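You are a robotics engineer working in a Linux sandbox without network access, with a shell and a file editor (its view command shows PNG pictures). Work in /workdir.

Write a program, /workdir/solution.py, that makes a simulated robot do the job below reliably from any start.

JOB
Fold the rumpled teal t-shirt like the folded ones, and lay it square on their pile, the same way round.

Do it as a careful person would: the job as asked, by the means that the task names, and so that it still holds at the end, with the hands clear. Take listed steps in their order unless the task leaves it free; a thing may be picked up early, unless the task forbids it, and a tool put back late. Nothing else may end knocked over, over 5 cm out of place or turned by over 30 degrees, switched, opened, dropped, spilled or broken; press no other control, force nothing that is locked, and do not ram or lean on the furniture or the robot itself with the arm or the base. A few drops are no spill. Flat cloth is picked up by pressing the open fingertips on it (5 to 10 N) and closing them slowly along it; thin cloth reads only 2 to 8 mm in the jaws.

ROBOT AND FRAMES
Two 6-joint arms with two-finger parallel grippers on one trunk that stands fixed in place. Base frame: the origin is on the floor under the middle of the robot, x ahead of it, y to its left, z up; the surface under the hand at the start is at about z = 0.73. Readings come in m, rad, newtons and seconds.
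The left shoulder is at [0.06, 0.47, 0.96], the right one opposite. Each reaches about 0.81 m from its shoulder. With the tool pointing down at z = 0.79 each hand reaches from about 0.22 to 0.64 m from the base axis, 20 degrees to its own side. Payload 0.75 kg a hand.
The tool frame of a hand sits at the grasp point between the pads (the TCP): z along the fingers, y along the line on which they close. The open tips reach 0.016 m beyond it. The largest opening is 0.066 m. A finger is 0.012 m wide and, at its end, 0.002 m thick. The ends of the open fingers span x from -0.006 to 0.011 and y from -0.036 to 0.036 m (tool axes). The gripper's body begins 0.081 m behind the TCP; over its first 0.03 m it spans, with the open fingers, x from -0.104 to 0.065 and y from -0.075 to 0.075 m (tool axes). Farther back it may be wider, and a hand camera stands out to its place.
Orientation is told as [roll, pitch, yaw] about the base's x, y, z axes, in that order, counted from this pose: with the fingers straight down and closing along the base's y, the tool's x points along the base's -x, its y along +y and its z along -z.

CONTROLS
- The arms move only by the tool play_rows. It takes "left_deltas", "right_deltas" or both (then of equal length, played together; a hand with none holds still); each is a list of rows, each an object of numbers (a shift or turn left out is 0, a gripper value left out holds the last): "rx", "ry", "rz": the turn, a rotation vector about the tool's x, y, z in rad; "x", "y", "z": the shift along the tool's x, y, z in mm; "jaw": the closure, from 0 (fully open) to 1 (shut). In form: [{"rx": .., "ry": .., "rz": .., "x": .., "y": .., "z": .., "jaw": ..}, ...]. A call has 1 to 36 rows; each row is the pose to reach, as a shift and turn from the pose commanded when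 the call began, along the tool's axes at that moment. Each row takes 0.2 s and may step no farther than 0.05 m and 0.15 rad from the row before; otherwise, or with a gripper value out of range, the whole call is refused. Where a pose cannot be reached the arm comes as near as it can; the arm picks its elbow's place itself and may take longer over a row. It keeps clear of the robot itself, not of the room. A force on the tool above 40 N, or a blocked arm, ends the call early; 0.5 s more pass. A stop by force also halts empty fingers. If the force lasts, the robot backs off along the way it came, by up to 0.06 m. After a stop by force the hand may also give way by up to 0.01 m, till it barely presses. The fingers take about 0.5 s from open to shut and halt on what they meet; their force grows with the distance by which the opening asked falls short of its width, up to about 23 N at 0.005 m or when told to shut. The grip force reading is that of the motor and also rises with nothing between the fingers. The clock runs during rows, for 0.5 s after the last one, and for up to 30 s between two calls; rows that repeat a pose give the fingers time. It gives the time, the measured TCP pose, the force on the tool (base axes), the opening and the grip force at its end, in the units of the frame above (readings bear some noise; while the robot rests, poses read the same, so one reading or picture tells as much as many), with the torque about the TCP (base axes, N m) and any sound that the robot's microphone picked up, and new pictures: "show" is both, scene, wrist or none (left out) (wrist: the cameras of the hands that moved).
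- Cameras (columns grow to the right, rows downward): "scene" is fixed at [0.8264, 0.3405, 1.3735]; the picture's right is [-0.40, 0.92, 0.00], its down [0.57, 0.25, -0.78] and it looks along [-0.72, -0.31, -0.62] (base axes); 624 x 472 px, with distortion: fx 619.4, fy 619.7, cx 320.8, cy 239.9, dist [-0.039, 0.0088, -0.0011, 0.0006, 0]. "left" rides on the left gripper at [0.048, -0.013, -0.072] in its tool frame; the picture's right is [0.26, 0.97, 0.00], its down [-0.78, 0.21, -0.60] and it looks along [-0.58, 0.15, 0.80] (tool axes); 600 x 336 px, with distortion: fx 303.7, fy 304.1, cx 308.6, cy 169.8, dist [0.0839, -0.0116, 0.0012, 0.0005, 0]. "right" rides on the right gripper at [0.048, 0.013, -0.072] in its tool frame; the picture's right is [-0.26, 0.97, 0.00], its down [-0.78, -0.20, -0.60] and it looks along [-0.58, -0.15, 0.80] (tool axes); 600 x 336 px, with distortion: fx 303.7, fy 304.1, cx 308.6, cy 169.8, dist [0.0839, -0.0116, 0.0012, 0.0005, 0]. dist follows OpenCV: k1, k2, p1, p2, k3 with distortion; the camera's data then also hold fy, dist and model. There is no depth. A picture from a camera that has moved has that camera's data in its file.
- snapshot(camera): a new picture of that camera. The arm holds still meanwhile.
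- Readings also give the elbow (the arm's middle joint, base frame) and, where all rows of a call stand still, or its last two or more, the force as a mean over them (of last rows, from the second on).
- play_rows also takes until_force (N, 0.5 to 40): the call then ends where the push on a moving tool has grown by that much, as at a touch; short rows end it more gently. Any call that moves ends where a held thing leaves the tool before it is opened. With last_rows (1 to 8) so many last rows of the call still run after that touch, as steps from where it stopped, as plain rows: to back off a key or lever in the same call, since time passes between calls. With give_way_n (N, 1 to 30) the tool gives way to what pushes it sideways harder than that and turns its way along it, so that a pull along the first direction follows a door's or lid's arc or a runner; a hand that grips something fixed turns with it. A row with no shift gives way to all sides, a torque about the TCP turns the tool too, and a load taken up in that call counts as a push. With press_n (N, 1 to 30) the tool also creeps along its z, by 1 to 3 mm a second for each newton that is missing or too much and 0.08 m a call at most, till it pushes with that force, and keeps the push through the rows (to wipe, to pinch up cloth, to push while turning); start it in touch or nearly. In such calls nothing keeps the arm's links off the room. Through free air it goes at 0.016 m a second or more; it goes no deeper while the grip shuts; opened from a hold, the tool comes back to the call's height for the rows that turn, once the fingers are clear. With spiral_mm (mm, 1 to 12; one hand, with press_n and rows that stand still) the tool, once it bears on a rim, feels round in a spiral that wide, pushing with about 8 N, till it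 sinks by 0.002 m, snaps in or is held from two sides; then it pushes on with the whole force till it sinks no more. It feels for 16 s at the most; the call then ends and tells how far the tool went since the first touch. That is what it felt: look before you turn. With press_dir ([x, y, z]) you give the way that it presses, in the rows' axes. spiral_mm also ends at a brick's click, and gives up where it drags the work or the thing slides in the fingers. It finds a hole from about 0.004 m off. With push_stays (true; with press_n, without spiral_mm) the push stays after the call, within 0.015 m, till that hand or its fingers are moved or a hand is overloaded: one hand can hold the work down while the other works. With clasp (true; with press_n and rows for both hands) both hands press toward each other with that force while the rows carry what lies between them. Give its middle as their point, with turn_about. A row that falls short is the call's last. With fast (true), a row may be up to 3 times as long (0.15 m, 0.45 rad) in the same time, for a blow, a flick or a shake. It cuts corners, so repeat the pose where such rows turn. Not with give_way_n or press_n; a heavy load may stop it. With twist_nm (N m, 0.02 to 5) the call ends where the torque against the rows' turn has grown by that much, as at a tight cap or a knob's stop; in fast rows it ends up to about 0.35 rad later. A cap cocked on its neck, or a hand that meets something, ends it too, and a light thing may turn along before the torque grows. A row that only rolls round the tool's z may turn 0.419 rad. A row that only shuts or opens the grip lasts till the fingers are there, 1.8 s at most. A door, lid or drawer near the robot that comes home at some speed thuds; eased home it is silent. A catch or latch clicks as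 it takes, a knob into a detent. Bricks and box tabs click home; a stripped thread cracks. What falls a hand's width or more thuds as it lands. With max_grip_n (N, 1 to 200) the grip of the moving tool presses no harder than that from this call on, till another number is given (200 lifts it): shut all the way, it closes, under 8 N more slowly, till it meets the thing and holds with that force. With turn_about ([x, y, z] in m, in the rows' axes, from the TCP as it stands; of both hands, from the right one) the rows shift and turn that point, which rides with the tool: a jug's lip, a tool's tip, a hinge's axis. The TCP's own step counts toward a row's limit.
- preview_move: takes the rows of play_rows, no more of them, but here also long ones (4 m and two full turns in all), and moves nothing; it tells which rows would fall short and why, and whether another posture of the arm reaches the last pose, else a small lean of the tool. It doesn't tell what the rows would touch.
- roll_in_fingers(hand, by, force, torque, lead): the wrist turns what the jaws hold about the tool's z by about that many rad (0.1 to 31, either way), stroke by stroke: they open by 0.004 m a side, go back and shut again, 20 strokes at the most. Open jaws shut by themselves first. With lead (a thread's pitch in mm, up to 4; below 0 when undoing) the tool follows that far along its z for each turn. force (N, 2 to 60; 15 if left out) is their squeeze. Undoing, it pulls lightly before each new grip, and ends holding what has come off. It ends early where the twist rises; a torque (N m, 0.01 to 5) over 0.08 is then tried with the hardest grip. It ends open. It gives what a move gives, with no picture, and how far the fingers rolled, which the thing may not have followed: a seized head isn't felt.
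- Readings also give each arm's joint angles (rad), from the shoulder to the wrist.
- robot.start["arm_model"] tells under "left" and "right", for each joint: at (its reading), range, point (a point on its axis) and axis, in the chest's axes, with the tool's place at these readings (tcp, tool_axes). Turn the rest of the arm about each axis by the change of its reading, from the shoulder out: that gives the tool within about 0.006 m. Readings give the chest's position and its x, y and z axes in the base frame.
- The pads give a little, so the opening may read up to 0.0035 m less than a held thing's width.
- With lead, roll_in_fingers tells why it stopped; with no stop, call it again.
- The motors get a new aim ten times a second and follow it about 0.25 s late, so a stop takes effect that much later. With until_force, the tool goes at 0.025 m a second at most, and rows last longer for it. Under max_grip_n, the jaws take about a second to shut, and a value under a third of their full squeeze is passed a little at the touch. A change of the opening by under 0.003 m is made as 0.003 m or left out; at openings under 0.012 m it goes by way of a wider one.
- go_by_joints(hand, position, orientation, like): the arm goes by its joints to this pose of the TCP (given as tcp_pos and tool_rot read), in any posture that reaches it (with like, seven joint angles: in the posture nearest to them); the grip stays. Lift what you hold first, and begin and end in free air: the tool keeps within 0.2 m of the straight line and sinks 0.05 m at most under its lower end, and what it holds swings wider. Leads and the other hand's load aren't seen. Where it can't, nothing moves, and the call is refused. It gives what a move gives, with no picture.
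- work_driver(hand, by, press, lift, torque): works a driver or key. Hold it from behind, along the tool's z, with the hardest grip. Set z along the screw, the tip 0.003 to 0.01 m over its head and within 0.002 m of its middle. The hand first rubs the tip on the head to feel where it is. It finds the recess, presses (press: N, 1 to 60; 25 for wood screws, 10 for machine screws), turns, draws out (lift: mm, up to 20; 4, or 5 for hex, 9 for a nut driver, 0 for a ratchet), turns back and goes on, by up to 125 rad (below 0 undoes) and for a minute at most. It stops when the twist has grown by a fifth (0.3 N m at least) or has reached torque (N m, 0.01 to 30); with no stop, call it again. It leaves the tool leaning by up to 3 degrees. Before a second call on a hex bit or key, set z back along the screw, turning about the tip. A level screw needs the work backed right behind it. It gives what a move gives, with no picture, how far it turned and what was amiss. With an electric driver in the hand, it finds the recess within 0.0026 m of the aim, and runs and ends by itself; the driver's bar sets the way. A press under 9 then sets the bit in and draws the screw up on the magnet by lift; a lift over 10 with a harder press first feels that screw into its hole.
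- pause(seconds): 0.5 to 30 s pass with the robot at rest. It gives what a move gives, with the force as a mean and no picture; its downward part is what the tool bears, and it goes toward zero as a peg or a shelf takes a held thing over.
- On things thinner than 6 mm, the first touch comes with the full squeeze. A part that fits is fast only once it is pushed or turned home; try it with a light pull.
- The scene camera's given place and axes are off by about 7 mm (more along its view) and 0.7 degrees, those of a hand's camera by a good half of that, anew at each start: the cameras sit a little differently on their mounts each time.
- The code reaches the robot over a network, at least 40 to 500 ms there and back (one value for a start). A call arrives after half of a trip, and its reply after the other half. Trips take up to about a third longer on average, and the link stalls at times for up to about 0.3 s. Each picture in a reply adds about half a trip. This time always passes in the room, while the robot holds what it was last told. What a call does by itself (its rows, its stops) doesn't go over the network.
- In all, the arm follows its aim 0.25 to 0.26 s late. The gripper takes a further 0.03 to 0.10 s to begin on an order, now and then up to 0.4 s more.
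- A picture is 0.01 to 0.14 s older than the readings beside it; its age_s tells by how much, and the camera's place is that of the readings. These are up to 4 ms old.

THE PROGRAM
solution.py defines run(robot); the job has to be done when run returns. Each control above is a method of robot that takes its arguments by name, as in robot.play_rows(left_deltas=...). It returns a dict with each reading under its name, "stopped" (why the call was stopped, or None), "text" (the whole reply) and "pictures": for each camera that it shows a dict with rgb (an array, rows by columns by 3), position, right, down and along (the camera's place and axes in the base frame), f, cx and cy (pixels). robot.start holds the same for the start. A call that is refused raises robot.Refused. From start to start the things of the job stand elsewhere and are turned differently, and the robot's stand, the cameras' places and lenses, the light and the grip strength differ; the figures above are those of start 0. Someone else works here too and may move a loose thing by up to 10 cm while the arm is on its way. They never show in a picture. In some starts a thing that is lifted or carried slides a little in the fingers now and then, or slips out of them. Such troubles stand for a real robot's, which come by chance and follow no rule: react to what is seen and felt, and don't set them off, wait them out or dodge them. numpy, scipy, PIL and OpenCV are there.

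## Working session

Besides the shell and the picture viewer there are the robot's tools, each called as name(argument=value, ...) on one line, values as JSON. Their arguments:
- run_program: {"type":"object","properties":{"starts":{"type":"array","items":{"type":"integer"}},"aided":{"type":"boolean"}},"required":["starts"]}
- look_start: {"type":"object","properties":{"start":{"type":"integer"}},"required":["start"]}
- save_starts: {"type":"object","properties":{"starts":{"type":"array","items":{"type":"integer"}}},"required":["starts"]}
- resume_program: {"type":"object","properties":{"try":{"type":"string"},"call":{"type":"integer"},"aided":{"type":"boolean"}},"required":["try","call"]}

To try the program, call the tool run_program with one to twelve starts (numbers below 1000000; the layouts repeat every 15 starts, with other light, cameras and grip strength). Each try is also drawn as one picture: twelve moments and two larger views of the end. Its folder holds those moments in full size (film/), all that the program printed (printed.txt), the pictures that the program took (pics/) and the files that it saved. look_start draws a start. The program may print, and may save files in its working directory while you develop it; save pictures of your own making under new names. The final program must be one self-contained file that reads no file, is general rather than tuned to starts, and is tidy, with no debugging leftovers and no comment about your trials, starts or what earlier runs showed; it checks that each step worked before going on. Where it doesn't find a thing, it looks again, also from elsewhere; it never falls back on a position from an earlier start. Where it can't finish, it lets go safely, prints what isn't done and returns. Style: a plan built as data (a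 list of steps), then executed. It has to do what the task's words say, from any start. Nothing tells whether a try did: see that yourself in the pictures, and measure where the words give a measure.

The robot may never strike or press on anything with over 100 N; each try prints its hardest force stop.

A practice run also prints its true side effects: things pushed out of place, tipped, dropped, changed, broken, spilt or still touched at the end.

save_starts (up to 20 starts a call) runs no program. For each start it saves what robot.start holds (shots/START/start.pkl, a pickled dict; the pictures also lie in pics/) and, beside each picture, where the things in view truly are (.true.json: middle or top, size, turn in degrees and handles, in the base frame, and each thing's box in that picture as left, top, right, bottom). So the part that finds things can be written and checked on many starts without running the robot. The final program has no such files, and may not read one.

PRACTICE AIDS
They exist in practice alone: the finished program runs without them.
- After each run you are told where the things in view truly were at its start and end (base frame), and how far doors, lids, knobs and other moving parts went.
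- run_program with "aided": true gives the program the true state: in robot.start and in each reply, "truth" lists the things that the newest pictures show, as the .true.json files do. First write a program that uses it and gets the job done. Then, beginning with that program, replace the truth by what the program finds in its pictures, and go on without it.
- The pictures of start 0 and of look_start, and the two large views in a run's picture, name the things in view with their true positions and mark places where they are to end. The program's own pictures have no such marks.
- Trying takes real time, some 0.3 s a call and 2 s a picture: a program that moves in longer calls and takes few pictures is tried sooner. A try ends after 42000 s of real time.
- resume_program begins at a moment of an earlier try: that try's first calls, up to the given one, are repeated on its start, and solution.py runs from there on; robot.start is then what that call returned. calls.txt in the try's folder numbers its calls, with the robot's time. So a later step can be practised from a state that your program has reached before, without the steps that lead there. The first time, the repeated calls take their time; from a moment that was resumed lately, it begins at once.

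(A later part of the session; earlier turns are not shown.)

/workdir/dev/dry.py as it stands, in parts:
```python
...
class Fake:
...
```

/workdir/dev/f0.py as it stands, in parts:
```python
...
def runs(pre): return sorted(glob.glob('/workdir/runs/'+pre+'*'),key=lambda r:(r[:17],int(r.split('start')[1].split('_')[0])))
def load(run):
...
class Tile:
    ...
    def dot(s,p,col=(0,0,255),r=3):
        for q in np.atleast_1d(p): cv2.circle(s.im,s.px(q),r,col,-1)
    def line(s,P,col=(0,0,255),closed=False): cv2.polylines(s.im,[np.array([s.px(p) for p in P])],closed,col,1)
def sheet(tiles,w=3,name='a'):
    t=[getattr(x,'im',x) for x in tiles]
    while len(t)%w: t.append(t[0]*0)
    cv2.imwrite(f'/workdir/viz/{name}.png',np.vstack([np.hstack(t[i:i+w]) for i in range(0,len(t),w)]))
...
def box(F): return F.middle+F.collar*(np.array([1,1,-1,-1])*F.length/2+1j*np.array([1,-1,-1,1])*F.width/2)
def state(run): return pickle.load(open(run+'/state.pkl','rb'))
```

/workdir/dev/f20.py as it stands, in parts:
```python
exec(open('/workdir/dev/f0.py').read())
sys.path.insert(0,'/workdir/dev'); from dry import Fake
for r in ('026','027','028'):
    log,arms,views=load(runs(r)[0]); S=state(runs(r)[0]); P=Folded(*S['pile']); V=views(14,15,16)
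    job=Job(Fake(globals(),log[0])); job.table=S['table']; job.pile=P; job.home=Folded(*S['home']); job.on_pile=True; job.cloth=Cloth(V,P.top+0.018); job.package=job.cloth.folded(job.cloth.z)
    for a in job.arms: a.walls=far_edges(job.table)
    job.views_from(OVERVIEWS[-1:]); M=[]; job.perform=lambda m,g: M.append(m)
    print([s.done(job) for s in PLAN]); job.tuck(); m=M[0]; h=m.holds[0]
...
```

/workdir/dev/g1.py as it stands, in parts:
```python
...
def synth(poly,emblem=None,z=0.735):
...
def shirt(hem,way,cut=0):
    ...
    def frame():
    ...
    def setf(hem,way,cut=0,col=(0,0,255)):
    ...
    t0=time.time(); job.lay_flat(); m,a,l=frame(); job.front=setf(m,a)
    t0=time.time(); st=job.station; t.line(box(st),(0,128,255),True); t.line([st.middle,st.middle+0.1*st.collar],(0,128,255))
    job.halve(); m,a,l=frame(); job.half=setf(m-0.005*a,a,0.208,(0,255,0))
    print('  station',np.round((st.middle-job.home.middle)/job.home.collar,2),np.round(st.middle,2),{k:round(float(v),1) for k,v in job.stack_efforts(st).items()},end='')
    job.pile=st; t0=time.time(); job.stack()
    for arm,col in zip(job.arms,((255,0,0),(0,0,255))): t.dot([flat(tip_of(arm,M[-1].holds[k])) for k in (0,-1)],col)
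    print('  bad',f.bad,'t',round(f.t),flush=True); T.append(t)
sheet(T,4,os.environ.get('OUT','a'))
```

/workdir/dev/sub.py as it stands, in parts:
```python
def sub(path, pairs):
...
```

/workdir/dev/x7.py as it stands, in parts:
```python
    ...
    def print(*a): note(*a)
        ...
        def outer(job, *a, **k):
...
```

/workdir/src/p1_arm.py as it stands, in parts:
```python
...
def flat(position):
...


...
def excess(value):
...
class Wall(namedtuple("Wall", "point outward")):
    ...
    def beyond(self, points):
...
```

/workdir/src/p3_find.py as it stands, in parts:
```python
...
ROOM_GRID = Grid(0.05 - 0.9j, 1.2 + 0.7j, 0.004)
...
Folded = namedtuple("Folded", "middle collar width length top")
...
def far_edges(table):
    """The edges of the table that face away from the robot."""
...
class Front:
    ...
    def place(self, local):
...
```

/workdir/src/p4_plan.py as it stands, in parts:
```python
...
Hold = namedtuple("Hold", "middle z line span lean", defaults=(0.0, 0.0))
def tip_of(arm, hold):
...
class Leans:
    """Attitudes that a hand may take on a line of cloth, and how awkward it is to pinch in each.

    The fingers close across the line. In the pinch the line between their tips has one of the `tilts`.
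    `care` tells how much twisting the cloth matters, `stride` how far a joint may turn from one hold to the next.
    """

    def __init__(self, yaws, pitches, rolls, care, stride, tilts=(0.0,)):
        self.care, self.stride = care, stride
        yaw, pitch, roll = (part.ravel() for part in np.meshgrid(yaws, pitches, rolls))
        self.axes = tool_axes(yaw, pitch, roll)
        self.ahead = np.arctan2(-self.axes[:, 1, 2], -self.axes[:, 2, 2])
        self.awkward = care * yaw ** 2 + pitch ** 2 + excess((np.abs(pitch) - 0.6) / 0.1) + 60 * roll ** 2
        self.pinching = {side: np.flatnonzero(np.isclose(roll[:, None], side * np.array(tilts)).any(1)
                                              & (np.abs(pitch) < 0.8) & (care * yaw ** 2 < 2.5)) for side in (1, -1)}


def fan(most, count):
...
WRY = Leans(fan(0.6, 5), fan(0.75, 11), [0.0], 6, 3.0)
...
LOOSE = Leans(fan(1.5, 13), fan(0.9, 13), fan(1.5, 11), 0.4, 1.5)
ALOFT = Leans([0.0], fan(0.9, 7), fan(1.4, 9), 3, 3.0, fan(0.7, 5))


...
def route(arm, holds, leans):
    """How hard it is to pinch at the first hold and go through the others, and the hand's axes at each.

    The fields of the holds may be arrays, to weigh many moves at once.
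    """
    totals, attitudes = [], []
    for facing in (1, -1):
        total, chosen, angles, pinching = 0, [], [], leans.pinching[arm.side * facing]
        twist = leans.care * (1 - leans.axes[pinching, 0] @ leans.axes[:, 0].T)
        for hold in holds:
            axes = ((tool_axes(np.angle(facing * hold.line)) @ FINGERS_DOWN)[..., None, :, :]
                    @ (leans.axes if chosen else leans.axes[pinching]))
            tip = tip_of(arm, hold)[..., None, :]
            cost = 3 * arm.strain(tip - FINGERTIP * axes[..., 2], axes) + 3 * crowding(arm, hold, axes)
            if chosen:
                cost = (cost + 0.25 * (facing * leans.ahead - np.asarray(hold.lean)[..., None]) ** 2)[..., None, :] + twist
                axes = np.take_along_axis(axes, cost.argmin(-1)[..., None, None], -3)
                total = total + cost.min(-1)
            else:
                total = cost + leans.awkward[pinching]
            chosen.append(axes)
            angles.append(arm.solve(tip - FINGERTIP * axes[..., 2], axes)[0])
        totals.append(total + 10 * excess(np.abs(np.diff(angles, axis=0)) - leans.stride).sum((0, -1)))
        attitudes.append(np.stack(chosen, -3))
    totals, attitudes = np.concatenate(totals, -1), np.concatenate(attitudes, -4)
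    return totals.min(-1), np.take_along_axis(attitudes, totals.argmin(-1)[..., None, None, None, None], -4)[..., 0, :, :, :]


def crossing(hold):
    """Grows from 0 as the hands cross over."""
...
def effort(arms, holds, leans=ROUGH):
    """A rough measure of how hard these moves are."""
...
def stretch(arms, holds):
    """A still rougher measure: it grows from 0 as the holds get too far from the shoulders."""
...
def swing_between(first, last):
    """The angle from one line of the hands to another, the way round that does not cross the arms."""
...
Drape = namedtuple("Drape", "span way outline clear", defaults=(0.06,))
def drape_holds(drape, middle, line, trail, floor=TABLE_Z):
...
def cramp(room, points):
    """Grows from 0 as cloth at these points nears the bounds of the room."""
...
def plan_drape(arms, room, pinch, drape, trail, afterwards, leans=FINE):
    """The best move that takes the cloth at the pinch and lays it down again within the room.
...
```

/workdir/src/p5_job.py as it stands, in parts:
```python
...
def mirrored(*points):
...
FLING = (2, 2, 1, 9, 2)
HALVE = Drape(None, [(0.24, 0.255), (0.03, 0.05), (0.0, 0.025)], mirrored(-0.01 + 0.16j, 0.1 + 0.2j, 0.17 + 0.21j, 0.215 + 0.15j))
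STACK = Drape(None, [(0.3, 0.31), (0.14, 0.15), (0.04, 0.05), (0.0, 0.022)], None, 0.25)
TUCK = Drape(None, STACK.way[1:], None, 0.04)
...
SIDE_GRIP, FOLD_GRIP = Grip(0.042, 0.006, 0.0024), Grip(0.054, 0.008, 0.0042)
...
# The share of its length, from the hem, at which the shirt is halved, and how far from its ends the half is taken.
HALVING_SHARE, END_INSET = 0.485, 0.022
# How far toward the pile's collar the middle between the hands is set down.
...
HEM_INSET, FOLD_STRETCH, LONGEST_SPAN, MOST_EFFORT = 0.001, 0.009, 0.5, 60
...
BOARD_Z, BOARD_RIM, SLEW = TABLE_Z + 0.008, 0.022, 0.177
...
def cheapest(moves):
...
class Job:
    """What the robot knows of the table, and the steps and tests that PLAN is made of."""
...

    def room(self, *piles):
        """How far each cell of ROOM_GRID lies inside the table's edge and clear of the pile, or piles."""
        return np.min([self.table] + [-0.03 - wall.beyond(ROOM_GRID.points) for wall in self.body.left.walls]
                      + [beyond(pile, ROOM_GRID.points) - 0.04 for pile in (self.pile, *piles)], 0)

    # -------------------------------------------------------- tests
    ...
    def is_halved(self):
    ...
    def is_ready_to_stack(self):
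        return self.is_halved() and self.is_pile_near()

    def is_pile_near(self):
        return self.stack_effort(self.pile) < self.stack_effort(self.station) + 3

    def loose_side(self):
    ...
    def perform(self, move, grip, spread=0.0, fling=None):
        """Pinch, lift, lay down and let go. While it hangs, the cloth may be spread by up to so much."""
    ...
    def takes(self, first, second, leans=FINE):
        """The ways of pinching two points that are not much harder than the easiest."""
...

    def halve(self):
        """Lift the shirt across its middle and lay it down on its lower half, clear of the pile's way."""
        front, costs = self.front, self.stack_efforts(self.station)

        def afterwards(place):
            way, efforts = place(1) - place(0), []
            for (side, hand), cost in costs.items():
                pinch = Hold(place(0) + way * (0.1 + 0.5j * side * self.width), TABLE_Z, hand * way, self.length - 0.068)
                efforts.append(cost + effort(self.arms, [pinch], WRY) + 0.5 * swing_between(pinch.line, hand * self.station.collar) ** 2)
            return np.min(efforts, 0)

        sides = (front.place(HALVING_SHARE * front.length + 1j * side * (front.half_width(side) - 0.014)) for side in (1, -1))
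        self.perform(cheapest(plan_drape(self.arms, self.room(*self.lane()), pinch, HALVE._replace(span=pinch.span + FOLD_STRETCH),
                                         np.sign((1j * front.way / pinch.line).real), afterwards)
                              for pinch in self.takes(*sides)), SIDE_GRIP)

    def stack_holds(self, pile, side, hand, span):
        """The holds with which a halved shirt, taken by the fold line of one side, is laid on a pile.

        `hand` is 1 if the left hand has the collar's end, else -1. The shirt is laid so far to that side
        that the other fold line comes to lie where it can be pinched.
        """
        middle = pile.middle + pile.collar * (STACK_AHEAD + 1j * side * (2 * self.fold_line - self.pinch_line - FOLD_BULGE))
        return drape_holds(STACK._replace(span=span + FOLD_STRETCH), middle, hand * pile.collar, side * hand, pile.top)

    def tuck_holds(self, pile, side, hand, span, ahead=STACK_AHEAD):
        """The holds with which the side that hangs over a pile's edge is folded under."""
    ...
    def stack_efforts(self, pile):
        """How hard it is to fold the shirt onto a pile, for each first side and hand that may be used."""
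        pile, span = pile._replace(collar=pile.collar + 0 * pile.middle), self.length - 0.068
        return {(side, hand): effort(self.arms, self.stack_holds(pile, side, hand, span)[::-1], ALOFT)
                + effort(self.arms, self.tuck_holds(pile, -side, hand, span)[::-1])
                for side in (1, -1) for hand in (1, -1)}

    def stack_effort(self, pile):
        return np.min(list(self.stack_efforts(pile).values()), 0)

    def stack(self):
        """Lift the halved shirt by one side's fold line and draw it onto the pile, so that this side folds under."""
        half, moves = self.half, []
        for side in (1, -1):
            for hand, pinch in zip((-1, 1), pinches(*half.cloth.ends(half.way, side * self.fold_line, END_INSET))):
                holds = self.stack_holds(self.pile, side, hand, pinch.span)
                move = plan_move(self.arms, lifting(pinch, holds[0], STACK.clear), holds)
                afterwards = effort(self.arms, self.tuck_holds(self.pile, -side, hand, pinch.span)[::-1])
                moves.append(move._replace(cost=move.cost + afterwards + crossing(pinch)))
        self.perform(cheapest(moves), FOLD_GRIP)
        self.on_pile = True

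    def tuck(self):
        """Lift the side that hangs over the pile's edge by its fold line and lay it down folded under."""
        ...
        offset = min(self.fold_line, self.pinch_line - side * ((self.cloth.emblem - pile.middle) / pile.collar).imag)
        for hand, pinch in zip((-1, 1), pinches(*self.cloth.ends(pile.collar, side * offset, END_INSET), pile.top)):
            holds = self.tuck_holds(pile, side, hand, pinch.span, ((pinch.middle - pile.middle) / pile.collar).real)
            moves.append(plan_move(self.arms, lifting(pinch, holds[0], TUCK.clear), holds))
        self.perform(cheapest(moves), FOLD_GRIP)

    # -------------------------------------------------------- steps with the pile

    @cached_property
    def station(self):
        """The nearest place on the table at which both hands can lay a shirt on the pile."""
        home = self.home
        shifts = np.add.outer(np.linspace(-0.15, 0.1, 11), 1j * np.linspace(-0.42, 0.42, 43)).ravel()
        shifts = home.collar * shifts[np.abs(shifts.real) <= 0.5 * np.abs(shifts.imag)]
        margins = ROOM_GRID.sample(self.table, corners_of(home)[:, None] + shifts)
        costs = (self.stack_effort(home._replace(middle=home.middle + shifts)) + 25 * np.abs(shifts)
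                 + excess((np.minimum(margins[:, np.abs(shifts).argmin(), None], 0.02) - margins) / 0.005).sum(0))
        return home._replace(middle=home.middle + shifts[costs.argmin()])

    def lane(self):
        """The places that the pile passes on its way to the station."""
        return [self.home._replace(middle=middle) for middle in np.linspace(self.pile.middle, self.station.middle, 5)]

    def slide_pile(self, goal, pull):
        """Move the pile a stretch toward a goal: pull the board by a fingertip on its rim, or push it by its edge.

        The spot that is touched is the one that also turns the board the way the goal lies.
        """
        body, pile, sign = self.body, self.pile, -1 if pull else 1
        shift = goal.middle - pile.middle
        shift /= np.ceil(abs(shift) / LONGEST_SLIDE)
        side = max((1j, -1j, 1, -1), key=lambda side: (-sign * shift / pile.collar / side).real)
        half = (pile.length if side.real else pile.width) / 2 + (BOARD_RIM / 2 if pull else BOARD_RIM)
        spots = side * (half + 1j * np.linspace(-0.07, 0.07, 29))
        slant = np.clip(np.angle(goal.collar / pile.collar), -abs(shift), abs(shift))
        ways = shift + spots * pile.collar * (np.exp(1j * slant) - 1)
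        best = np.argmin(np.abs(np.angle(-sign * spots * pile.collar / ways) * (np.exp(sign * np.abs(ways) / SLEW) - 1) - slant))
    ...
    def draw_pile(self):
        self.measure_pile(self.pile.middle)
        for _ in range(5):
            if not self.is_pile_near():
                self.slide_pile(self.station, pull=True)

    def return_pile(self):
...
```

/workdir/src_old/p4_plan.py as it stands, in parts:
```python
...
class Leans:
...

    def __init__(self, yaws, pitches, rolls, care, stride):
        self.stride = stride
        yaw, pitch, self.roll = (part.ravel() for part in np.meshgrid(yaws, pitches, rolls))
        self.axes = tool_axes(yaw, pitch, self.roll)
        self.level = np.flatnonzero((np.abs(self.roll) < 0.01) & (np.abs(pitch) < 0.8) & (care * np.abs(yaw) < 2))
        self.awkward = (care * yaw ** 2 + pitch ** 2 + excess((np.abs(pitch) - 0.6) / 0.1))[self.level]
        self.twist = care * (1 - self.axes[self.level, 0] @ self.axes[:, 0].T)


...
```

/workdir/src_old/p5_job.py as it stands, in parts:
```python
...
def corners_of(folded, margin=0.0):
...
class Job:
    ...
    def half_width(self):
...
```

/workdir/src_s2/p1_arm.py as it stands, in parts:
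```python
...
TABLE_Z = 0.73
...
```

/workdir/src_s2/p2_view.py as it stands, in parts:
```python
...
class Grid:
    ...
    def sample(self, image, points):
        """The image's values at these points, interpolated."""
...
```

```bash
cd /workdir; cat >> dev/f20.py <<'EOF'
for x in (0.36,0.39,0.42):
  ys=np.arange(-0.24,0.06,0.03); Q=P._replace(middle=x+1j*ys,collar=P.collar+0*ys); print(x,ys)
  for side,hand in ((-1,-1),(-1,1),(1,-1),(1,1)):
    print('  ',side,hand,effort(job.arms,job.stack_holds(Q,side,hand,0.16)[::-1],ALOFT).round(0),effort(job.arms,job.tuck_holds(Q,-side,hand,0.16)[::-1]).round(0))
EOF
python dev/f20.py | tail -15
```

```text
0.36 [-0.24 -0.21 -0.18 -0.15 -0.12 -0.09 -0.06 -0.03  0.    0.03]
   -1 -1 [271. 200. 137.  97.  52.  38.   8.   9.  15.  37.] [117.  56.  11.   0.   0.   0.   8.  43.  80. 134.]
   -1 1 [846. 646. 474. 343. 217. 132.  93.  46.  30.  21.] [747. 532. 352. 228. 127.  61.  31.   2.   0.   8.]
   1 -1 [321. 200. 120.  59.  22.  17.   9.  11.  30.  30.] [489. 356. 239. 153.  92.  44.   5.   0.   0.   0.]
   1 1 [983. 710. 516. 350. 228. 155.  92.  53.  33.  14.] [1181.  946.  746.  545.  398.  294.  211.  146.   91.   50.]
0.39 [-0.24 -0.21 -0.18 -0.15 -0.12 -0.09 -0.06 -0.03  0.    0.03]
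   -1 -1 [237. 162. 125.  67.  44.  23.  11.  18.  36.  62.] [127.  57.  10.   1.   0.   5.  38.  71. 119. 182.]
   -1 1 [1003.  769.  584.  432.  315.  199.  122.   88.   41.   31.] [896. 670. 472. 314. 204. 110.  54.  28.   2.  14.]
   1 -1 [340. 225. 137.  73.  38.  16.  12.  31.  30.  52.] [483. 350. 249. 165. 101.  53.   9.   0.   0.   2.]
   1 1 [1180.  891.  639.  465.  307.  201.  136.   82.   52.   30.] [1335. 1065.  851.  662.  482.  350.  257.  183.  128.   79.]
0.42 [-0.24 -0.21 -0.18 -0.15 -0.12 -0.09 -0.06 -0.03  0.    0.03]
   -1 -1 [245. 148. 102.  38.  37.  16.  25.  36.  59.  97.] [134.  58.   6.   1.   6.  37.  67. 110. 166. 230.]
   -1 1 [1162.  930.  715.  547.  405.  298.  191.  118.   88.   42.] [1077.  823.  617.  439.  292.  192.  104.   52.   28.   19.]
   1 -1 [373. 254. 163. 100.  51.  24.  34.  31.  49.  91.] [477. 339. 232. 147.  86.  47.   3.   0.   2.  28.]
   1 1 [1404. 1097.  832.  604.  431.  285.  185.  127.   81.   50.] [1526. 1224.  976.  777.  604.  436.  314.  231.  165.  116.]
```

```bash
cd /workdir; python - <<'EOF'
exec(open('dev/sub.py').read())
sub('p4_plan.py',[
('''    The fingers close across the line. In the pinch the line between their tips has one of the `tilts`.
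    `care` tells how much twisting the cloth matters, `stride` how far a joint may turn from one hold to the next.
''','''    The fingers close across the line, and in the pinch their tips are level. `care` tells how much twisting
    the cloth matters, `stride` how far a joint may turn from one hold to the next.
'''),
("care, stride, tilts=(0.0,)):","care, stride):"),
(" + 60 * roll ** 2\n","\n"),
('''        self.pinching = {side: np.flatnonzero(np.isclose(roll[:, None], side * np.array(tilts)).any(1)
                                              & (np.abs(pitch) < 0.8) & (care * yaw ** 2 < 2.5)) for side in (1, -1)}
''','''        self.pinching = np.flatnonzero(np.isclose(roll, 0) & (np.abs(pitch) < 0.8) & (care * yaw ** 2 < 2.5))
'''),
("ALOFT = Leans([0.0], fan(0.9, 7), fan(1.4, 9), 3, 3.0, fan(0.7, 5))\n","ALOFT = Leans(fan(0.3, 3), fan(0.75, 7), fan(1.2, 9), 6, 3.0)\n"),
('''    totals, attitudes = [], []
    for facing in (1, -1):
        total, chosen, angles, pinching = 0, [], [], leans.pinching[arm.side * facing]
        twist = leans.care * (1 - leans.axes[pinching, 0] @ leans.axes[:, 0].T)
''','''    totals, attitudes, pinching = [], [], leans.pinching
    twist = leans.care * (1 - leans.axes[pinching, 0] @ leans.axes[:, 0].T)
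    for facing in (1, -1):
        total, chosen, angles = 0, [], []
''')])
sub('p5_job.py',[
('''        return {(side, hand): effort(self.arms, self.stack_holds(pile, side, hand, span)[::-1], ALOFT)
                + effort(self.arms, self.tuck_holds(pile, -side, hand, span)[::-1])
                for side in (1, -1) for hand in (1, -1)}
''','''        return {(side, hand): effort(self.arms, self.tuck_holds(pile, -side, hand, span)[::-2]
                                     + self.stack_holds(pile, side, hand, span)[::3], ALOFT)
                for side in (1, -1) for hand in (1, -1)}
'''),
("STACK = Drape(None, [(0.3, 0.31),","STACK = Drape(None, [(0.28, 0.295),"),
])
EOF
python - <<'EOF'
s=open('/workdir/dev/f20.py').read().split('for x in')[0].replace("('026','027','028')","('028',)")+'''
for x in (0.36,0.39,0.42):
  ys=np.arange(-0.24,0.06,0.03); Q=P._replace(middle=x+1j*ys,collar=P.collar+0*ys); print(x,ys)
  for k,v in job.stack_efforts(Q).items(): print('  ',k,v.round(0))
'''
open('/workdir/dev/f20.py','w').write(s)
EOF
python dev/f20.py | tail -16
```

```text
(0.44493478913711-0.05119423859679456j) False 5.283846616744995
0.36 [-0.24 -0.21 -0.18 -0.15 -0.12 -0.09 -0.06 -0.03  0.    0.03]
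   (1, 1) [1615. 1294. 1031.  799.  605.  448.  308.  194.  112.   56.]
   (1, -1) [602. 405. 253. 145.  80.  37.   7.   2.   1.   1.]
   (-1, 1) [1007.  766.  568.  390.  247.  114.   43.    3.    1.    8.]
   (-1, -1) [225. 117.  37.  15.  10.   8.   9.  44.  89. 162.]
0.39 [-0.24 -0.21 -0.18 -0.15 -0.12 -0.09 -0.06 -0.03  0.    0.03]
   (1, 1) [1833. 1452. 1157.  919.  713.  540.  401.  271.  169.  101.]
   (1, -1) [580. 394. 253. 157.  67.  31.   9.   6.   1.   5.]
   (-1, 1) [1177.  908.  695.  513.  351.  220.  101.   38.    6.   10.]
   (-1, -1) [205.  99.  28.  17.  10.  12.  44.  79. 144. 232.]
0.42 [-0.24 -0.21 -0.18 -0.15 -0.12 -0.09 -0.06 -0.03  0.    0.03]
   (1, 1) [2093. 1679. 1325. 1051.  834.  651.  495.  369.  248.  156.]
   (1, -1) [612. 417. 267. 158.  60.   7.   2.   2.   3.  35.]
   (-1, 1) [1388. 1084.  838.  645.  478.  331.  210.   98.   42.    4.]
   (-1, -1) [204. 109.  25.   3.   7.  39.  76. 135. 215. 323.]
```

```bash
cd /workdir; sed -i 's/ + 25 \* np.abs(shifts)/ + 70 * np.abs(shifts)/' src/p5_job.py; python - <<'EOF'
s=open('/workdir/dev/g1.py').read()
s=s.replace("    print('  bad'","    h=M[-1].holds[-1]; side=int(np.sign(((h.middle-st.middle)/st.collar).imag)); job.loose_side=lambda: -side\n    job.cloth=synth(shirt(st.middle+st.collar*(-0.116+0.033j*side),st.collar,0.2),st.middle+st.collar*(-0.03+0.033j*side)); job.on_pile=True; t0=time.time(); job.tuck()\n    print('  bad'")
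open('/workdir/dev/g1.py','w').write(s)
EOF
(OUT=a python dev/g1.py 105 109 112 106 > /tmp/a.txt 2>&1 &  OUT=b python dev/g1.py 107 108 110 115 > /tmp/b.txt 2>&1; wait); cat /tmp/a.txt /tmp/b.txt
```

```text
105 eff 2.2  6.8 (4s)  3.2 (7s)  55.9 (12s)  station (0.03+0.36j) (0.51+0.01j) {(1, 1): 193.9, (1, -1): 1485.3, (-1, 1): 1.4, (-1, -1): 1116.3}  57.4 (1s)  0.6 (0s)  bad 0 t 139
106 eff 0.4  0.8 (3s)  1.1 (6s)  8.5 (11s)  station 0.22j (0.43-0.14j) {(1, 1): 999.8, (1, -1): 173.4, (-1, 1): 576.7, (-1, -1): 5.6}  9.0 (1s)   BAD row left 2 [ 0.325 -0.24   0.836] [-1.22  1.22  0.52  0.02  0.48 -0.81] 0.598
  1.7 (1s)  bad 1 t 131
109 eff 1.0  6.2 (4s)  1.6 (7s)  104.7 (12s)  station (-0.03+0.42j) (0.48-0.08j) {(1, 1): 404.9, (1, -1): 1081.7, (-1, 1): 28.2, (-1, -1): 531.0}  264.4 (1s)   BAD row right 0 [0.267 0.091 0.754] [ 1.22  1.22  0.52 -0.    1.4  -0.28] 0.598
   BAD row right 1 [0.267 0.091 0.746] [ 1.22  1.24  0.52 -0.    1.39 -0.28] 0.598
   BAD row right 2 [0.267 0.091 0.738] [ 1.22  1.25  0.52 -0.    1.37 -0.28] 0.598
   BAD row right 3 [0.267 0.091 0.738] [ 1.22  1.25  0.52 -0.    1.37 -0.28] 0.598
   BAD row right 4 [0.267 0.091 0.738] [ 1.22  1.25  0.52 -0.    1.37 -0.28] 0.598
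   BAD row right 0 [0.267 0.091 0.754] [ 1.22  1.22  0.52 -0.    1.4  -0.28] 0.598
   BAD row right 1 [0.267 0.091 0.744] [ 1.22  1.24  0.52 -0.    1.38 -0.28] 0.598
   BAD row right 2 [0.267 0.09  0.734] [ 1.22  1.26  0.52 -0.    1.36 -0.28] 0.598
   BAD row right 3 [0.267 0.09  0.734] [ 1.22  1.26  0.52 -0.    1.36 -0.28] 0.598
   BAD row right 4 [0.267 0.09  0.734] [ 1.22  1.26  0.52 -0.    1.36 -0.28] 0.598
   BAD row right 0 [0.267 0.091 0.754] [ 1.22  1.22  0.52 -0.    1.4  -0.28] 0.598
   BAD row right 1 [0.267 0.091 0.742] [ 1.22  1.24  0.52 -0.    1.38 -0.28] 0.598
   BAD row right 2 [0.267 0.09  0.73 ] [ 1.22  1.26  0.52 -0.    1.36 -0.28] 0.598
   BAD row right 3 [0.267 0.09  0.73 ] [ 1.22  1.26  0.52 -0.    1.36 -0.28] 0.598
   BAD row right 4 [0.267 0.09  0.73 ] [ 1.22  1.26  0.52 -0.    1.36 -0.28] 0.598
   BAD row left 14 [ 0.59  -0.085  0.81 ] [-0.77  1.27  0.71 -1.96  0.17 -0.03] 0.586
   BAD row left 0 [ 0.59  -0.085  0.81 ] [-0.77  1.27  0.71 -1.96  0.17 -0.03] 0.586
   BAD row left 1 [ 0.595 -0.09   0.823] [-0.77  1.28  0.62 -1.58  0.16 -0.42] 0.592
   BAD row left 2 [ 0.6   -0.095  0.835] [-0.77  1.31  0.52 -1.14  0.18 -0.86] 0.598
   BAD row left 3 [ 0.6   -0.095  0.874] [-0.77  1.23  0.57 -0.95  0.2  -1.05] 0.596
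  2.3 (0s)  bad 20 t 156
112 eff 5.2  10.9 (4s)  1.7 (6s)  97.5 (11s)  station (0.03+0.42j) (0.48-0.08j) {(1, 1): 378.5, (1, -1): 1128.8, (-1, 1): 20.7, (-1, -1): 581.9}  257.3 (1s)   BAD row right 0 [0.267 0.091 0.754] [ 1.22  1.22  0.52  0.    1.4  -0.28] 0.598
   BAD row right 1 [0.267 0.091 0.746] [ 1.22  1.24  0.52  0.    1.39 -0.28] 0.598
   BAD row right 2 [0.267 0.09  0.738] [ 1.22  1.25  0.52  0.    1.37 -0.28] 0.598
   BAD row right 3 [0.267 0.09  0.738] [ 1.22  1.25  0.52  0.    1.37 -0.28] 0.598
   BAD row right 4 [0.267 0.09  0.738] [ 1.22  1.25  0.52  0.    1.37 -0.28] 0.598
   BAD row right 0 [0.267 0.091 0.754] [ 1.22  1.22  0.52  0.    1.4  -0.28] 0.598
   BAD row right 1 [0.267 0.091 0.744] [ 1.22  1.24  0.52  0.    1.38 -0.28] 0.598
   BAD row right 2 [0.267 0.09  0.734] [ 1.22  1.26  0.52  0.    1.37 -0.28] 0.598
   BAD row right 3 [0.267 0.09  0.734] [ 1.22  1.26  0.52  0.    1.37 -0.28] 0.598
   BAD row right 4 [0.267 0.09  0.734] [ 1.22  1.26  0.52  0.    1.37 -0.28] 0.598
   BAD row right 0 [0.267 0.091 0.754] [ 1.22  1.22  0.52  0.    1.4  -0.28] 0.598
   BAD row right 1 [0.267 0.091 0.742] [ 1.22  1.24  0.52  0.    1.38 -0.28] 0.598
   BAD row right 2 [0.267 0.09  0.73 ] [ 1.22  1.26  0.52  0.    1.36 -0.28] 0.598
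   BAD row right 3 [0.267 0.09  0.73 ] [ 1.22  1.26  0.52  0.    1.36 -0.28] 0.598
   BAD row right 4 [0.267 0.09  0.73 ] [ 1.22  1.26  0.52  0.    1.36 -0.28] 0.598
   BAD row left 13 [ 0.595 -0.075  0.811] [-0.74  1.25  0.72 -1.7   0.19  0.05] 0.585
   BAD row left 0 [ 0.595 -0.075  0.811] [-0.74  1.25  0.72 -1.7   0.19  0.05] 0.585
   BAD row left 1 [ 0.601 -0.08   0.823] [-0.74  1.26  0.64 -1.38  0.2  -0.28] 0.591
   BAD row left 2 [ 0.606 -0.085  0.836] [-0.74  1.29  0.54 -1.04  0.22 -0.62] 0.597
  2.6 (0s)  bad 19 t 155
107 eff 0.1  0.4 (4s)  1.2 (6s)  14.6 (11s)  station (0.08+0.38j) (0.42-0.12j) {(1, 1): 840.3, (1, -1): 156.6, (-1, 1): 409.4, (-1, -1): 8.8}  10.4 (1s)  5.3 (0s)  bad 0 t 136
108 eff 0.0  0.5 (4s)  1.2 (6s)  10.8 (11s)  station 0.38j (0.41-0.14j) {(1, 1): 888.8, (1, -1): 167.6, (-1, 1): 449.3, (-1, -1): 4.9}  4.1 (2s)  3.8 (0s)  bad 0 t 135
110 eff 0.2  0.7 (3s)  1.1 (7s)  10.5 (11s)  station (0.05+0.38j) (0.42-0.13j) {(1, 1): 854.8, (1, -1): 171.4, (-1, 1): 410.0, (-1, -1): 4.6}  6.3 (1s)  5.0 (0s)  bad 0 t 140
115 eff 0.0  0.4 (3s)  1.4 (6s)  8.1 (11s)  station (-0.07+0.26j) (0.41-0.15j) {(1, 1): 1019.9, (1, -1): 183.9, (-1, 1): 586.0, (-1, -1): 4.7}  5.9 (1s)  3.4 (0s)  bad 0 t 137
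```

View /workdir/viz/a.png

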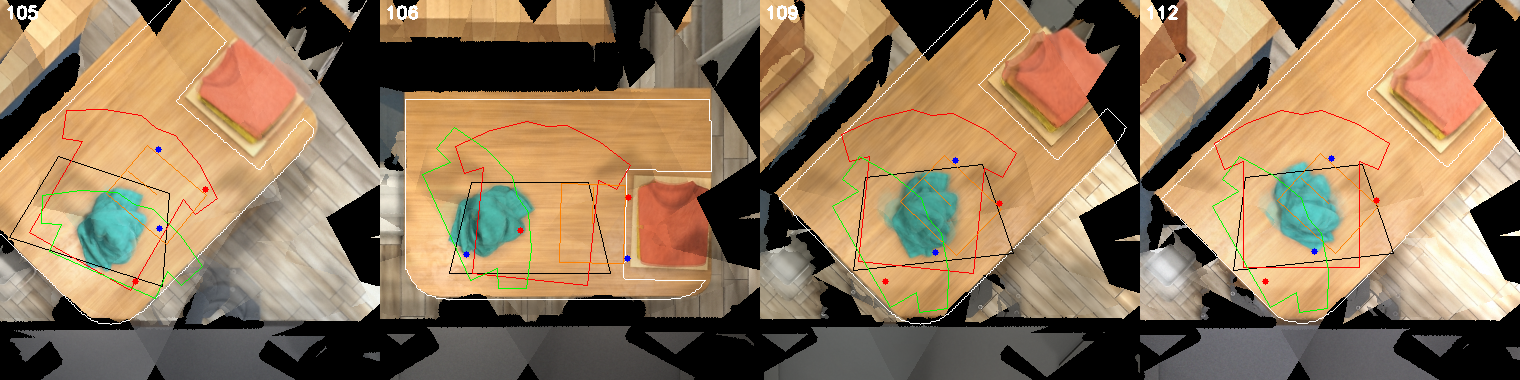

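```bash
cd /workdir; python - <<'EOF'
exec(open('dev/sub.py').read())
s=open('src/p5_job.py').read()
a=s.index("    def halve(self):"); b=s.index("    def stack_holds(self")
s=s[:a]+'''    def halve(self):
        """Lift the shirt across its middle and lay it down on its lower half, clear of the pile's way."""
        def afterwards(place):
            return self.onward(place, *self.stations).min(-1)

        front = self.front
        sides = (front.place(HALVING_SHARE * front.length + 1j * side * (front.half_width(side) - 0.014)) for side in (1, -1))
        self.perform(cheapest(plan_drape(self.arms, self.room(), pinch, HALVE._replace(span=pinch.span + FOLD_STRETCH),
                                         np.sign((1j * front.way / pinch.line).real), afterwards)
                              for pinch in self.takes(*sides)), SIDE_GRIP)

'''+s[b:]
a=s.index("    def stack_effort(self, pile):"); b=s.index("    def stack(self):")
s=s[:a]+'''    def onward(self, place, goals, costs):
        """How hard it is to draw the pile to each goal and fold a halved shirt onto it there.

        `place` gives the points of one or more such shirts on the table, `costs` are the goals' stack_efforts.
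        """
        way, efforts = place(1) - place(0), []
        for (side, hand), cost in costs.items():
            pinch = Hold(place(0.1 + 1j * side * self.fold_line), TABLE_Z, hand * way, FOLD_SPAN)
            own = effort(self.arms, [pinch], WRY) + 0.5 * swing_between(pinch.line, hand * goals.collar) ** 2
            efforts.append(np.add.outer(own, cost))
        outline = np.array([place(point) for point in HALF_OUTLINE])[..., None]
        clearance = np.min([beyond(goals._replace(middle=middle), outline).min(0)
                            for middle in np.linspace(self.pile.middle, goals.middle, 6)], 0)
        return np.min(efforts, 0) + excess((BOARD_RIM + 0.028 - clearance) / 0.008) + 25 * np.abs(goals.middle - self.pile.middle)

'''+s[b:]
a=s.index("    @cached_property\n    def station(self):"); b=s.index("    def slide_pile(self")
s=s[:a]+'''    @cached_property
    def stations(self):
        """Places on the table at which both hands can fold a shirt onto the pile, and their stack_efforts."""
        home = self.home
        shifts = np.add.outer(np.linspace(-0.16, 0.1, 14), 1j * np.linspace(-0.5, 0.5, 51)).ravel()
        shifts = home.collar * shifts[np.abs(shifts.real) <= 0.5 * np.abs(shifts.imag)]
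        margins = ROOM_GRID.sample(self.table, corners_of(home)[:, None] + shifts)
        overhang = excess((0.02 - margins) / 0.005).sum(0)
        near = np.argsort(overhang + stretch(self.arms, [Hold(home.middle + shifts, home.top, 1j)]))[:200]
        goals = home._replace(middle=home.middle + shifts[near])
        return goals, {key: cost + overhang[near] for key, cost in self.stack_efforts(goals).items()}

    def station(self):
        """Where the pile had best be drawn for the halved shirt; None if it is about as good where it lies."""
        goals, costs = self.stations
        efforts = self.onward(self.half.place, goals, costs)
        goal = goals._replace(middle=goals.middle[efforts.argmin()])
        here = self.onward(self.half.place, self.pile, self.stack_efforts(self.pile)).min()
        return goal if here > efforts.min() + 3 and abs(goal.middle - self.pile.middle) > 0.015 else None

'''+s[b:]
open('src/p5_job.py','w').write(s)
sub('p5_job.py',[
('''        for _ in range(5):
            if not self.is_pile_near():
                self.slide_pile(self.station, pull=True)
''','''        for _ in range(6):
            goal = self.station()
            if goal is None:
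                return
            self.slide_pile(goal, pull=True)
'''),
('''        return self.is_halved() and self.is_pile_near()

    def is_pile_near(self):
        return self.stack_effort(self.pile) < self.stack_effort(self.station) + 3
''','''        return self.is_halved() and self.station() is None
'''),
('''    def room(self, *piles):
        """How far each cell of ROOM_GRID lies inside the table's edge and clear of the pile, or piles."""
        return np.min([self.table] + [-0.03 - wall.beyond(ROOM_GRID.points) for wall in self.body.left.walls]
                      + [beyond(pile, ROOM_GRID.points) - 0.04 for pile in (self.pile, *piles)], 0)
''','''    def room(self):
        """How far each cell of ROOM_GRID lies inside the table's edge and clear of the pile."""
        return np.min([self.table, beyond(self.pile, ROOM_GRID.points) - 0.04]
                      + [-0.03 - wall.beyond(ROOM_GRID.points) for wall in self.body.left.walls], 0)
'''),
("        pile, span = pile._replace(collar=pile.collar + 0 * pile.middle), self.length - 0.068\n","        pile, span = pile._replace(collar=pile.collar + 0 * pile.middle), FOLD_SPAN\n"),
("mirrored(-0.01 + 0.16j, 0.1 + 0.2j, 0.17 + 0.21j, 0.215 + 0.15j))","mirrored(-0.005 + 0.14j, 0.1 + 0.16j, 0.19 + 0.135j))\nHALF_OUTLINE = mirrored(-0.02, -0.02 + 0.08j, -0.02 + 0.16j, 0.06 + 0.21j, 0.125 + 0.24j, 0.155 + 0.195j, 0.185 + 0.15j, 0.22 + 0.06j, 0.215)"),
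("HALVING_SHARE, END_INSET = 0.485, 0.022","HALVING_SHARE, END_INSET, FOLD_SPAN = 0.485, 0.022, 0.162"),
])
s=open('dev/g1.py').read()
a=s.index("    t0=time.time(); st=job.station"); b=s.index("    job.pile=st;")
s=s[:a]+'''    t0=time.time(); job.halve(); m,a,l=frame(); job.half=setf(m-0.02*a,a,0.2,(0,255,0)); t.dot([flat(tip_of(x,M[-1].holds[-1])) for x in job.arms],(0,255,0))
    st=job.station(); t.line(box(st),(0,128,255),True); t.line([st.middle,st.middle+0.1*st.collar],(0,128,255))
    print('  station',np.round((st.middle-job.home.middle)/job.home.collar,2),np.round(st.middle,2),'clear %.3f'%beyond(st,job.cloth.outline).min(),end='')
'''+s[b:]
open('dev/g1.py','w').write(s)
EOF
(OUT=a python dev/g1.py 105 109 112 106 > /tmp/a.txt 2>&1 &  OUT=b python dev/g1.py 107 108 110 115 > /tmp/b.txt 2>&1; wait); cat /tmp/a.txt /tmp/b.txt | grep -v "^   BAD" | cut -c1-200; python -c "
import cv2,numpy as np
cv2.imwrite('/workdir/viz/a.png',np.vstack([cv2.imread('/workdir/viz/a.png'),cv2.imread('/workdir/viz/b.png')]))"
```

```text
105 eff 2.2  6.8 (4s)  3.2 (7s)  89.8 (10s)  station (-0.02+0.32j) (0.51-0.05j) clear 0.005  91.7 (1s)   BAD row left 11 [ 0.623 -0.041  0.811] [-0.68  1.23  0.76 -1.77  0.21  0.13] 0.582
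  2.6 (0s)  bad 4 t 143
106 eff 0.4  0.8 (4s)  1.1 (6s)  19.1 (8s)  station (-0+0.22j) (0.43-0.14j) clear 0.038  12.5 (1s)  1.7 (1s)  bad 0 t 140
109 eff 1.0  6.2 (4s)  1.6 (7s)  143.4 (9s)  station (-0.1+0.44j) (0.41-0.12j) clear -0.019  166.8 (1s)   BAD row right 0 [0.277 0.113 0.755] [ 1.19  1.23  0.52  0.09  1.28 -0.64] 0.598
  3.4 (0s)  bad 17 t 148
112 eff 5.2  10.9 (3s)  1.7 (6s)  138.4 (8s)  station (-0.06+0.44j) (0.41-0.13j) clear -0.018  197.9 (1s)   BAD row left 2 [ 0.534 -0.134  0.838] [-0.95  1.25  0.52  0.52  0.38 -2.16] 0.598
  3.4 (0s)  bad 1 t 144
107 eff 0.1  0.4 (3s)  1.2 (6s)  153.3 (8s)  station (-0.02+0.46j) (0.33-0.05j) clear -0.058  33.8 (1s)  23.4 (1s)  bad 0 t 135
108 eff 0.0  0.5 (3s)  1.2 (6s)  161.0 (8s)  station (-0.08+0.48j) (0.33-0.04j) clear -0.073  14.9 (1s)  4.5 (0s)  bad 0 t 136
110 eff 0.2  0.7 (3s)  1.1 (7s)  162.4 (8s)  station (-0.02+0.48j) (0.34-0.03j) clear -0.060  12.2 (1s)  6.0 (0s)  bad 0 t 139
115 eff 0.0  0.4 (3s)  1.4 (6s)  14.6 (8s)  station (-0.08+0.26j) (0.41-0.15j) clear 0.059  6.0 (1s)  3.5 (0s)  bad 0 t 139
```

View /workdir/viz/a.png

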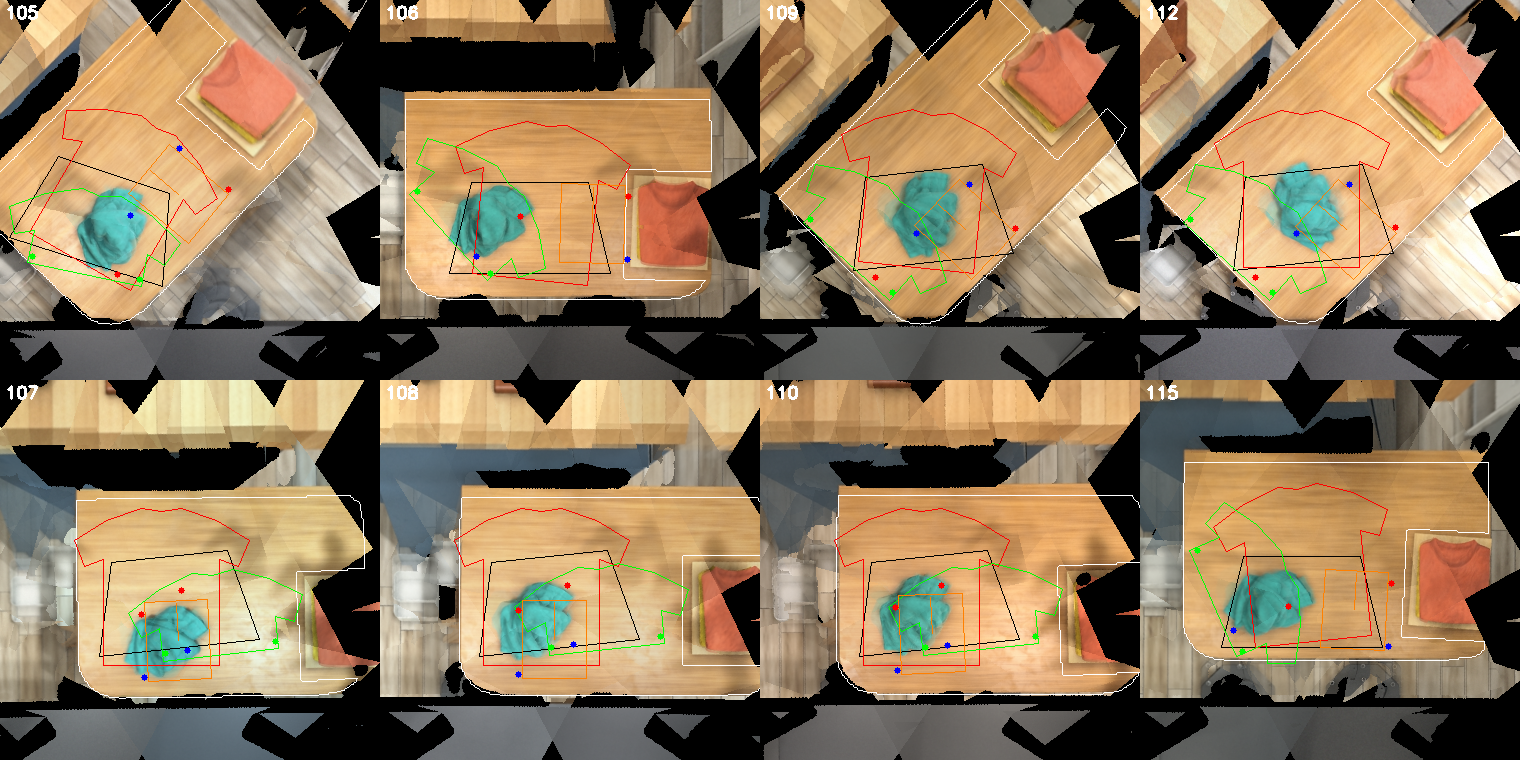

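```bash
cd /workdir; cat > dev/g5.py <<'EOF'
exec(open('/workdir/dev/g1.py').read().split("T=[]")[0])
T=[]
for r in [r for r in runs('011') if r[-3:] in sys.argv[1:]]:
    log,arms,views=load(r); S=state(r); V=views(4,5,6)
    f=Fake(globals(),log[0]); job=Job(f); job.table=S['table']; job.pile=job.home=Folded(*S['pile'])
    for a in job.arms: a.walls=far_edges(job.table)
    room=job.room(); goals,costs=job.stations; best=np.min(list(costs.values()),0); k=np.argsort(best+25*np.abs(goals.middle-job.pile.middle))[:60]
    print(r[-3:],np.round(job.home.middle,2),[(np.round(goals.middle[i],2),min(costs,key=lambda q:costs[q][i]),round(best[i])) for i in k[:40:4]])
    goals=goals._replace(middle=goals.middle[k]); costs={q:c[k] for q,c in costs.items()}
    mid=ROOM_GRID.points[::4,::4][room[::4,::4]>0]; mid,way=(p.ravel() for p in np.meshgrid(mid,np.exp(1j*np.radians(np.arange(0,360,6)))))
    c=cramp(room,mid+way*HALVE.outline[:,None]); ok=(c<12)&(mid.real<0.7)&(np.abs(mid.imag)<0.45); mid,way,c=mid[ok],way[ok],c[ok]
    out=mid+way*HALF_OUTLINE[:,None]; cl=np.max([beyond(goals._replace(middle=m),out).min(0) for m in goals.middle],0); ok=cl>0.025; mid,way,c=mid[ok],way[ok],c[ok]
    E=np.concatenate([job.onward(lambda l:mid[i:i+500]+way[i:i+500]*l,goals,costs) for i in range(0,len(mid),500)]); tot=c+E.min(1); o=np.argsort(tot)[:1500]; mid,way,c,E,tot=mid[o],way[o],c[o],E[o],tot[o]
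    H=np.min([effort(job.arms,[Hold(0.47+0*mid,TABLE_Z,1j+0*mid,0.29)]+drape_holds(HALVE._replace(span=0.3),mid,way/(-1j*tr),tr),ALOFT)+crossing(Hold(0,0,way/(-1j*tr)))*0 +10*excess(np.abs(np.angle(way/(-1j*tr)/1j))-1.7)*100 for tr in (1,-1)],0) if 0 else None
    H=np.min([effort(job.arms,[Hold(0.47+0*mid,TABLE_Z,1j+0*mid,0.29)]+drape_holds(HALVE._replace(span=0.3),mid,1j*way*tr,tr),ALOFT)+crossing(Hold(0,0,1j*way*tr)) for tr in (1,-1)],0)
    tot=tot+H; shown=[]
    for i in np.argsort(tot):
        if any(abs(np.angle(way[i]/w))<0.5 for w in shown): continue
        shown.append(way[i]); j=E[i].argmin(); print('  ',np.round(mid[i],2),round(np.degrees(np.angle(way[i]))),'cramp %.0f onward %.0f halve %.0f'%(c[i],E[i,j],H[i]),np.round(goals.middle[j],2),{q:round(v[j]) for q,v in costs.items() if v[j]<100})
        t=Tile(V,0.52-0.08j,0.52,0.73,380,r[-3:]); t.line(shirt(mid[i]-0.02*way[i],way[i],0.2),(0,255,0),True); t.line(box(goals._replace(middle=goals.middle[j])),(0,128,255),True); T.append(t)
        if len(shown)==4: break
    while len(T)%4: T.append(T[0].im*0)
sheet(T,4,os.environ.get('OUT','a'))
EOF
(OUT=a python dev/g5.py 105 > /tmp/a.txt 2>&1 &  OUT=b python dev/g5.py 109 > /tmp/b.txt 2>&1; wait); cat /tmp/a.txt /tmp/b.txt | sed 's/np.complex128//g' | cut -c1-420; python -c "
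import cv2,numpy as np
cv2.imwrite('/workdir/viz/a.png',np.vstack([cv2.imread('/workdir/viz/a.png'),cv2.imread('/workdir/viz/b.png')]))"
```

```text
105 (0.77-0.24j) [((0.52+0.02j), (-1, 1), 1), ((0.49+0.02j), (-1, 1), 1), ((0.48+0.05j), (-1, 1), 1), ((0.53+0.07j), (-1, 1), 1), ((0.46+0.02j), (-1, 1), 1), ((0.52+0.09j), (-1, 1), 1), ((0.44+0.03j), (-1, 1), 1), ((0.51+0.11j), (-1, 1), 1), ((0.43+0.04j), (-1, 1), 1), ((0.43+0.07j), (-1, 1), 1)]
   (0.35+0.08j) 114 cramp 5 onward 23 halve 9 (0.48-0.05j) {(-1, 1): 4}
   (0.55+0.06j) 144 cramp 0 onward 144 halve 0 (0.41+0.08j) {(1, 1): 1, (-1, 1): 2}
   (0.24+0.2j) -18 cramp 7 onward 134 halve 10 (0.49-0.04j) {(-1, 1): 4}
   (0.37+0.12j) 84 cramp 11 onward 31 halve 117 (0.48-0.05j) {(-1, 1): 4}
109 (0.8-0.36j) [((0.49+0.02j), (-1, 1), 1), ((0.46-0.01j), (-1, 1), 1), ((0.45-0.02j), (-1, 1), 2), ((0.47-0.04j), (-1, 1), 2), ((0.42-0.05j), (-1, 1), 2), ((0.52+0.02j), (-1, 1), 4), ((0.49-0.04j), (-1, 1), 8), ((0.51-0.02j), (-1, 1), 8), ((0.42-0.11j), (-1, 1), 11), ((0.52-0.01j), (-1, 1), 13)]
   (0.37+0.01j) 132 cramp 11 onward 47 halve 0 (0.42-0.11j) {(-1, 1): 11}
   (0.45+0.03j) 96 cramp 3 onward 61 halve 1 (0.41-0.12j) {(-1, 1): 20}
   (0.42+0.25j) -72 cramp 9 onward 102 halve 11 (0.37-0.08j) {(1, 1): 81, (-1, 1): 12, (-1, -1): 64}
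   (0.42+0.03j) 66 cramp 0 onward 74 halve 61 (0.41-0.12j) {(-1, 1): 20}
```

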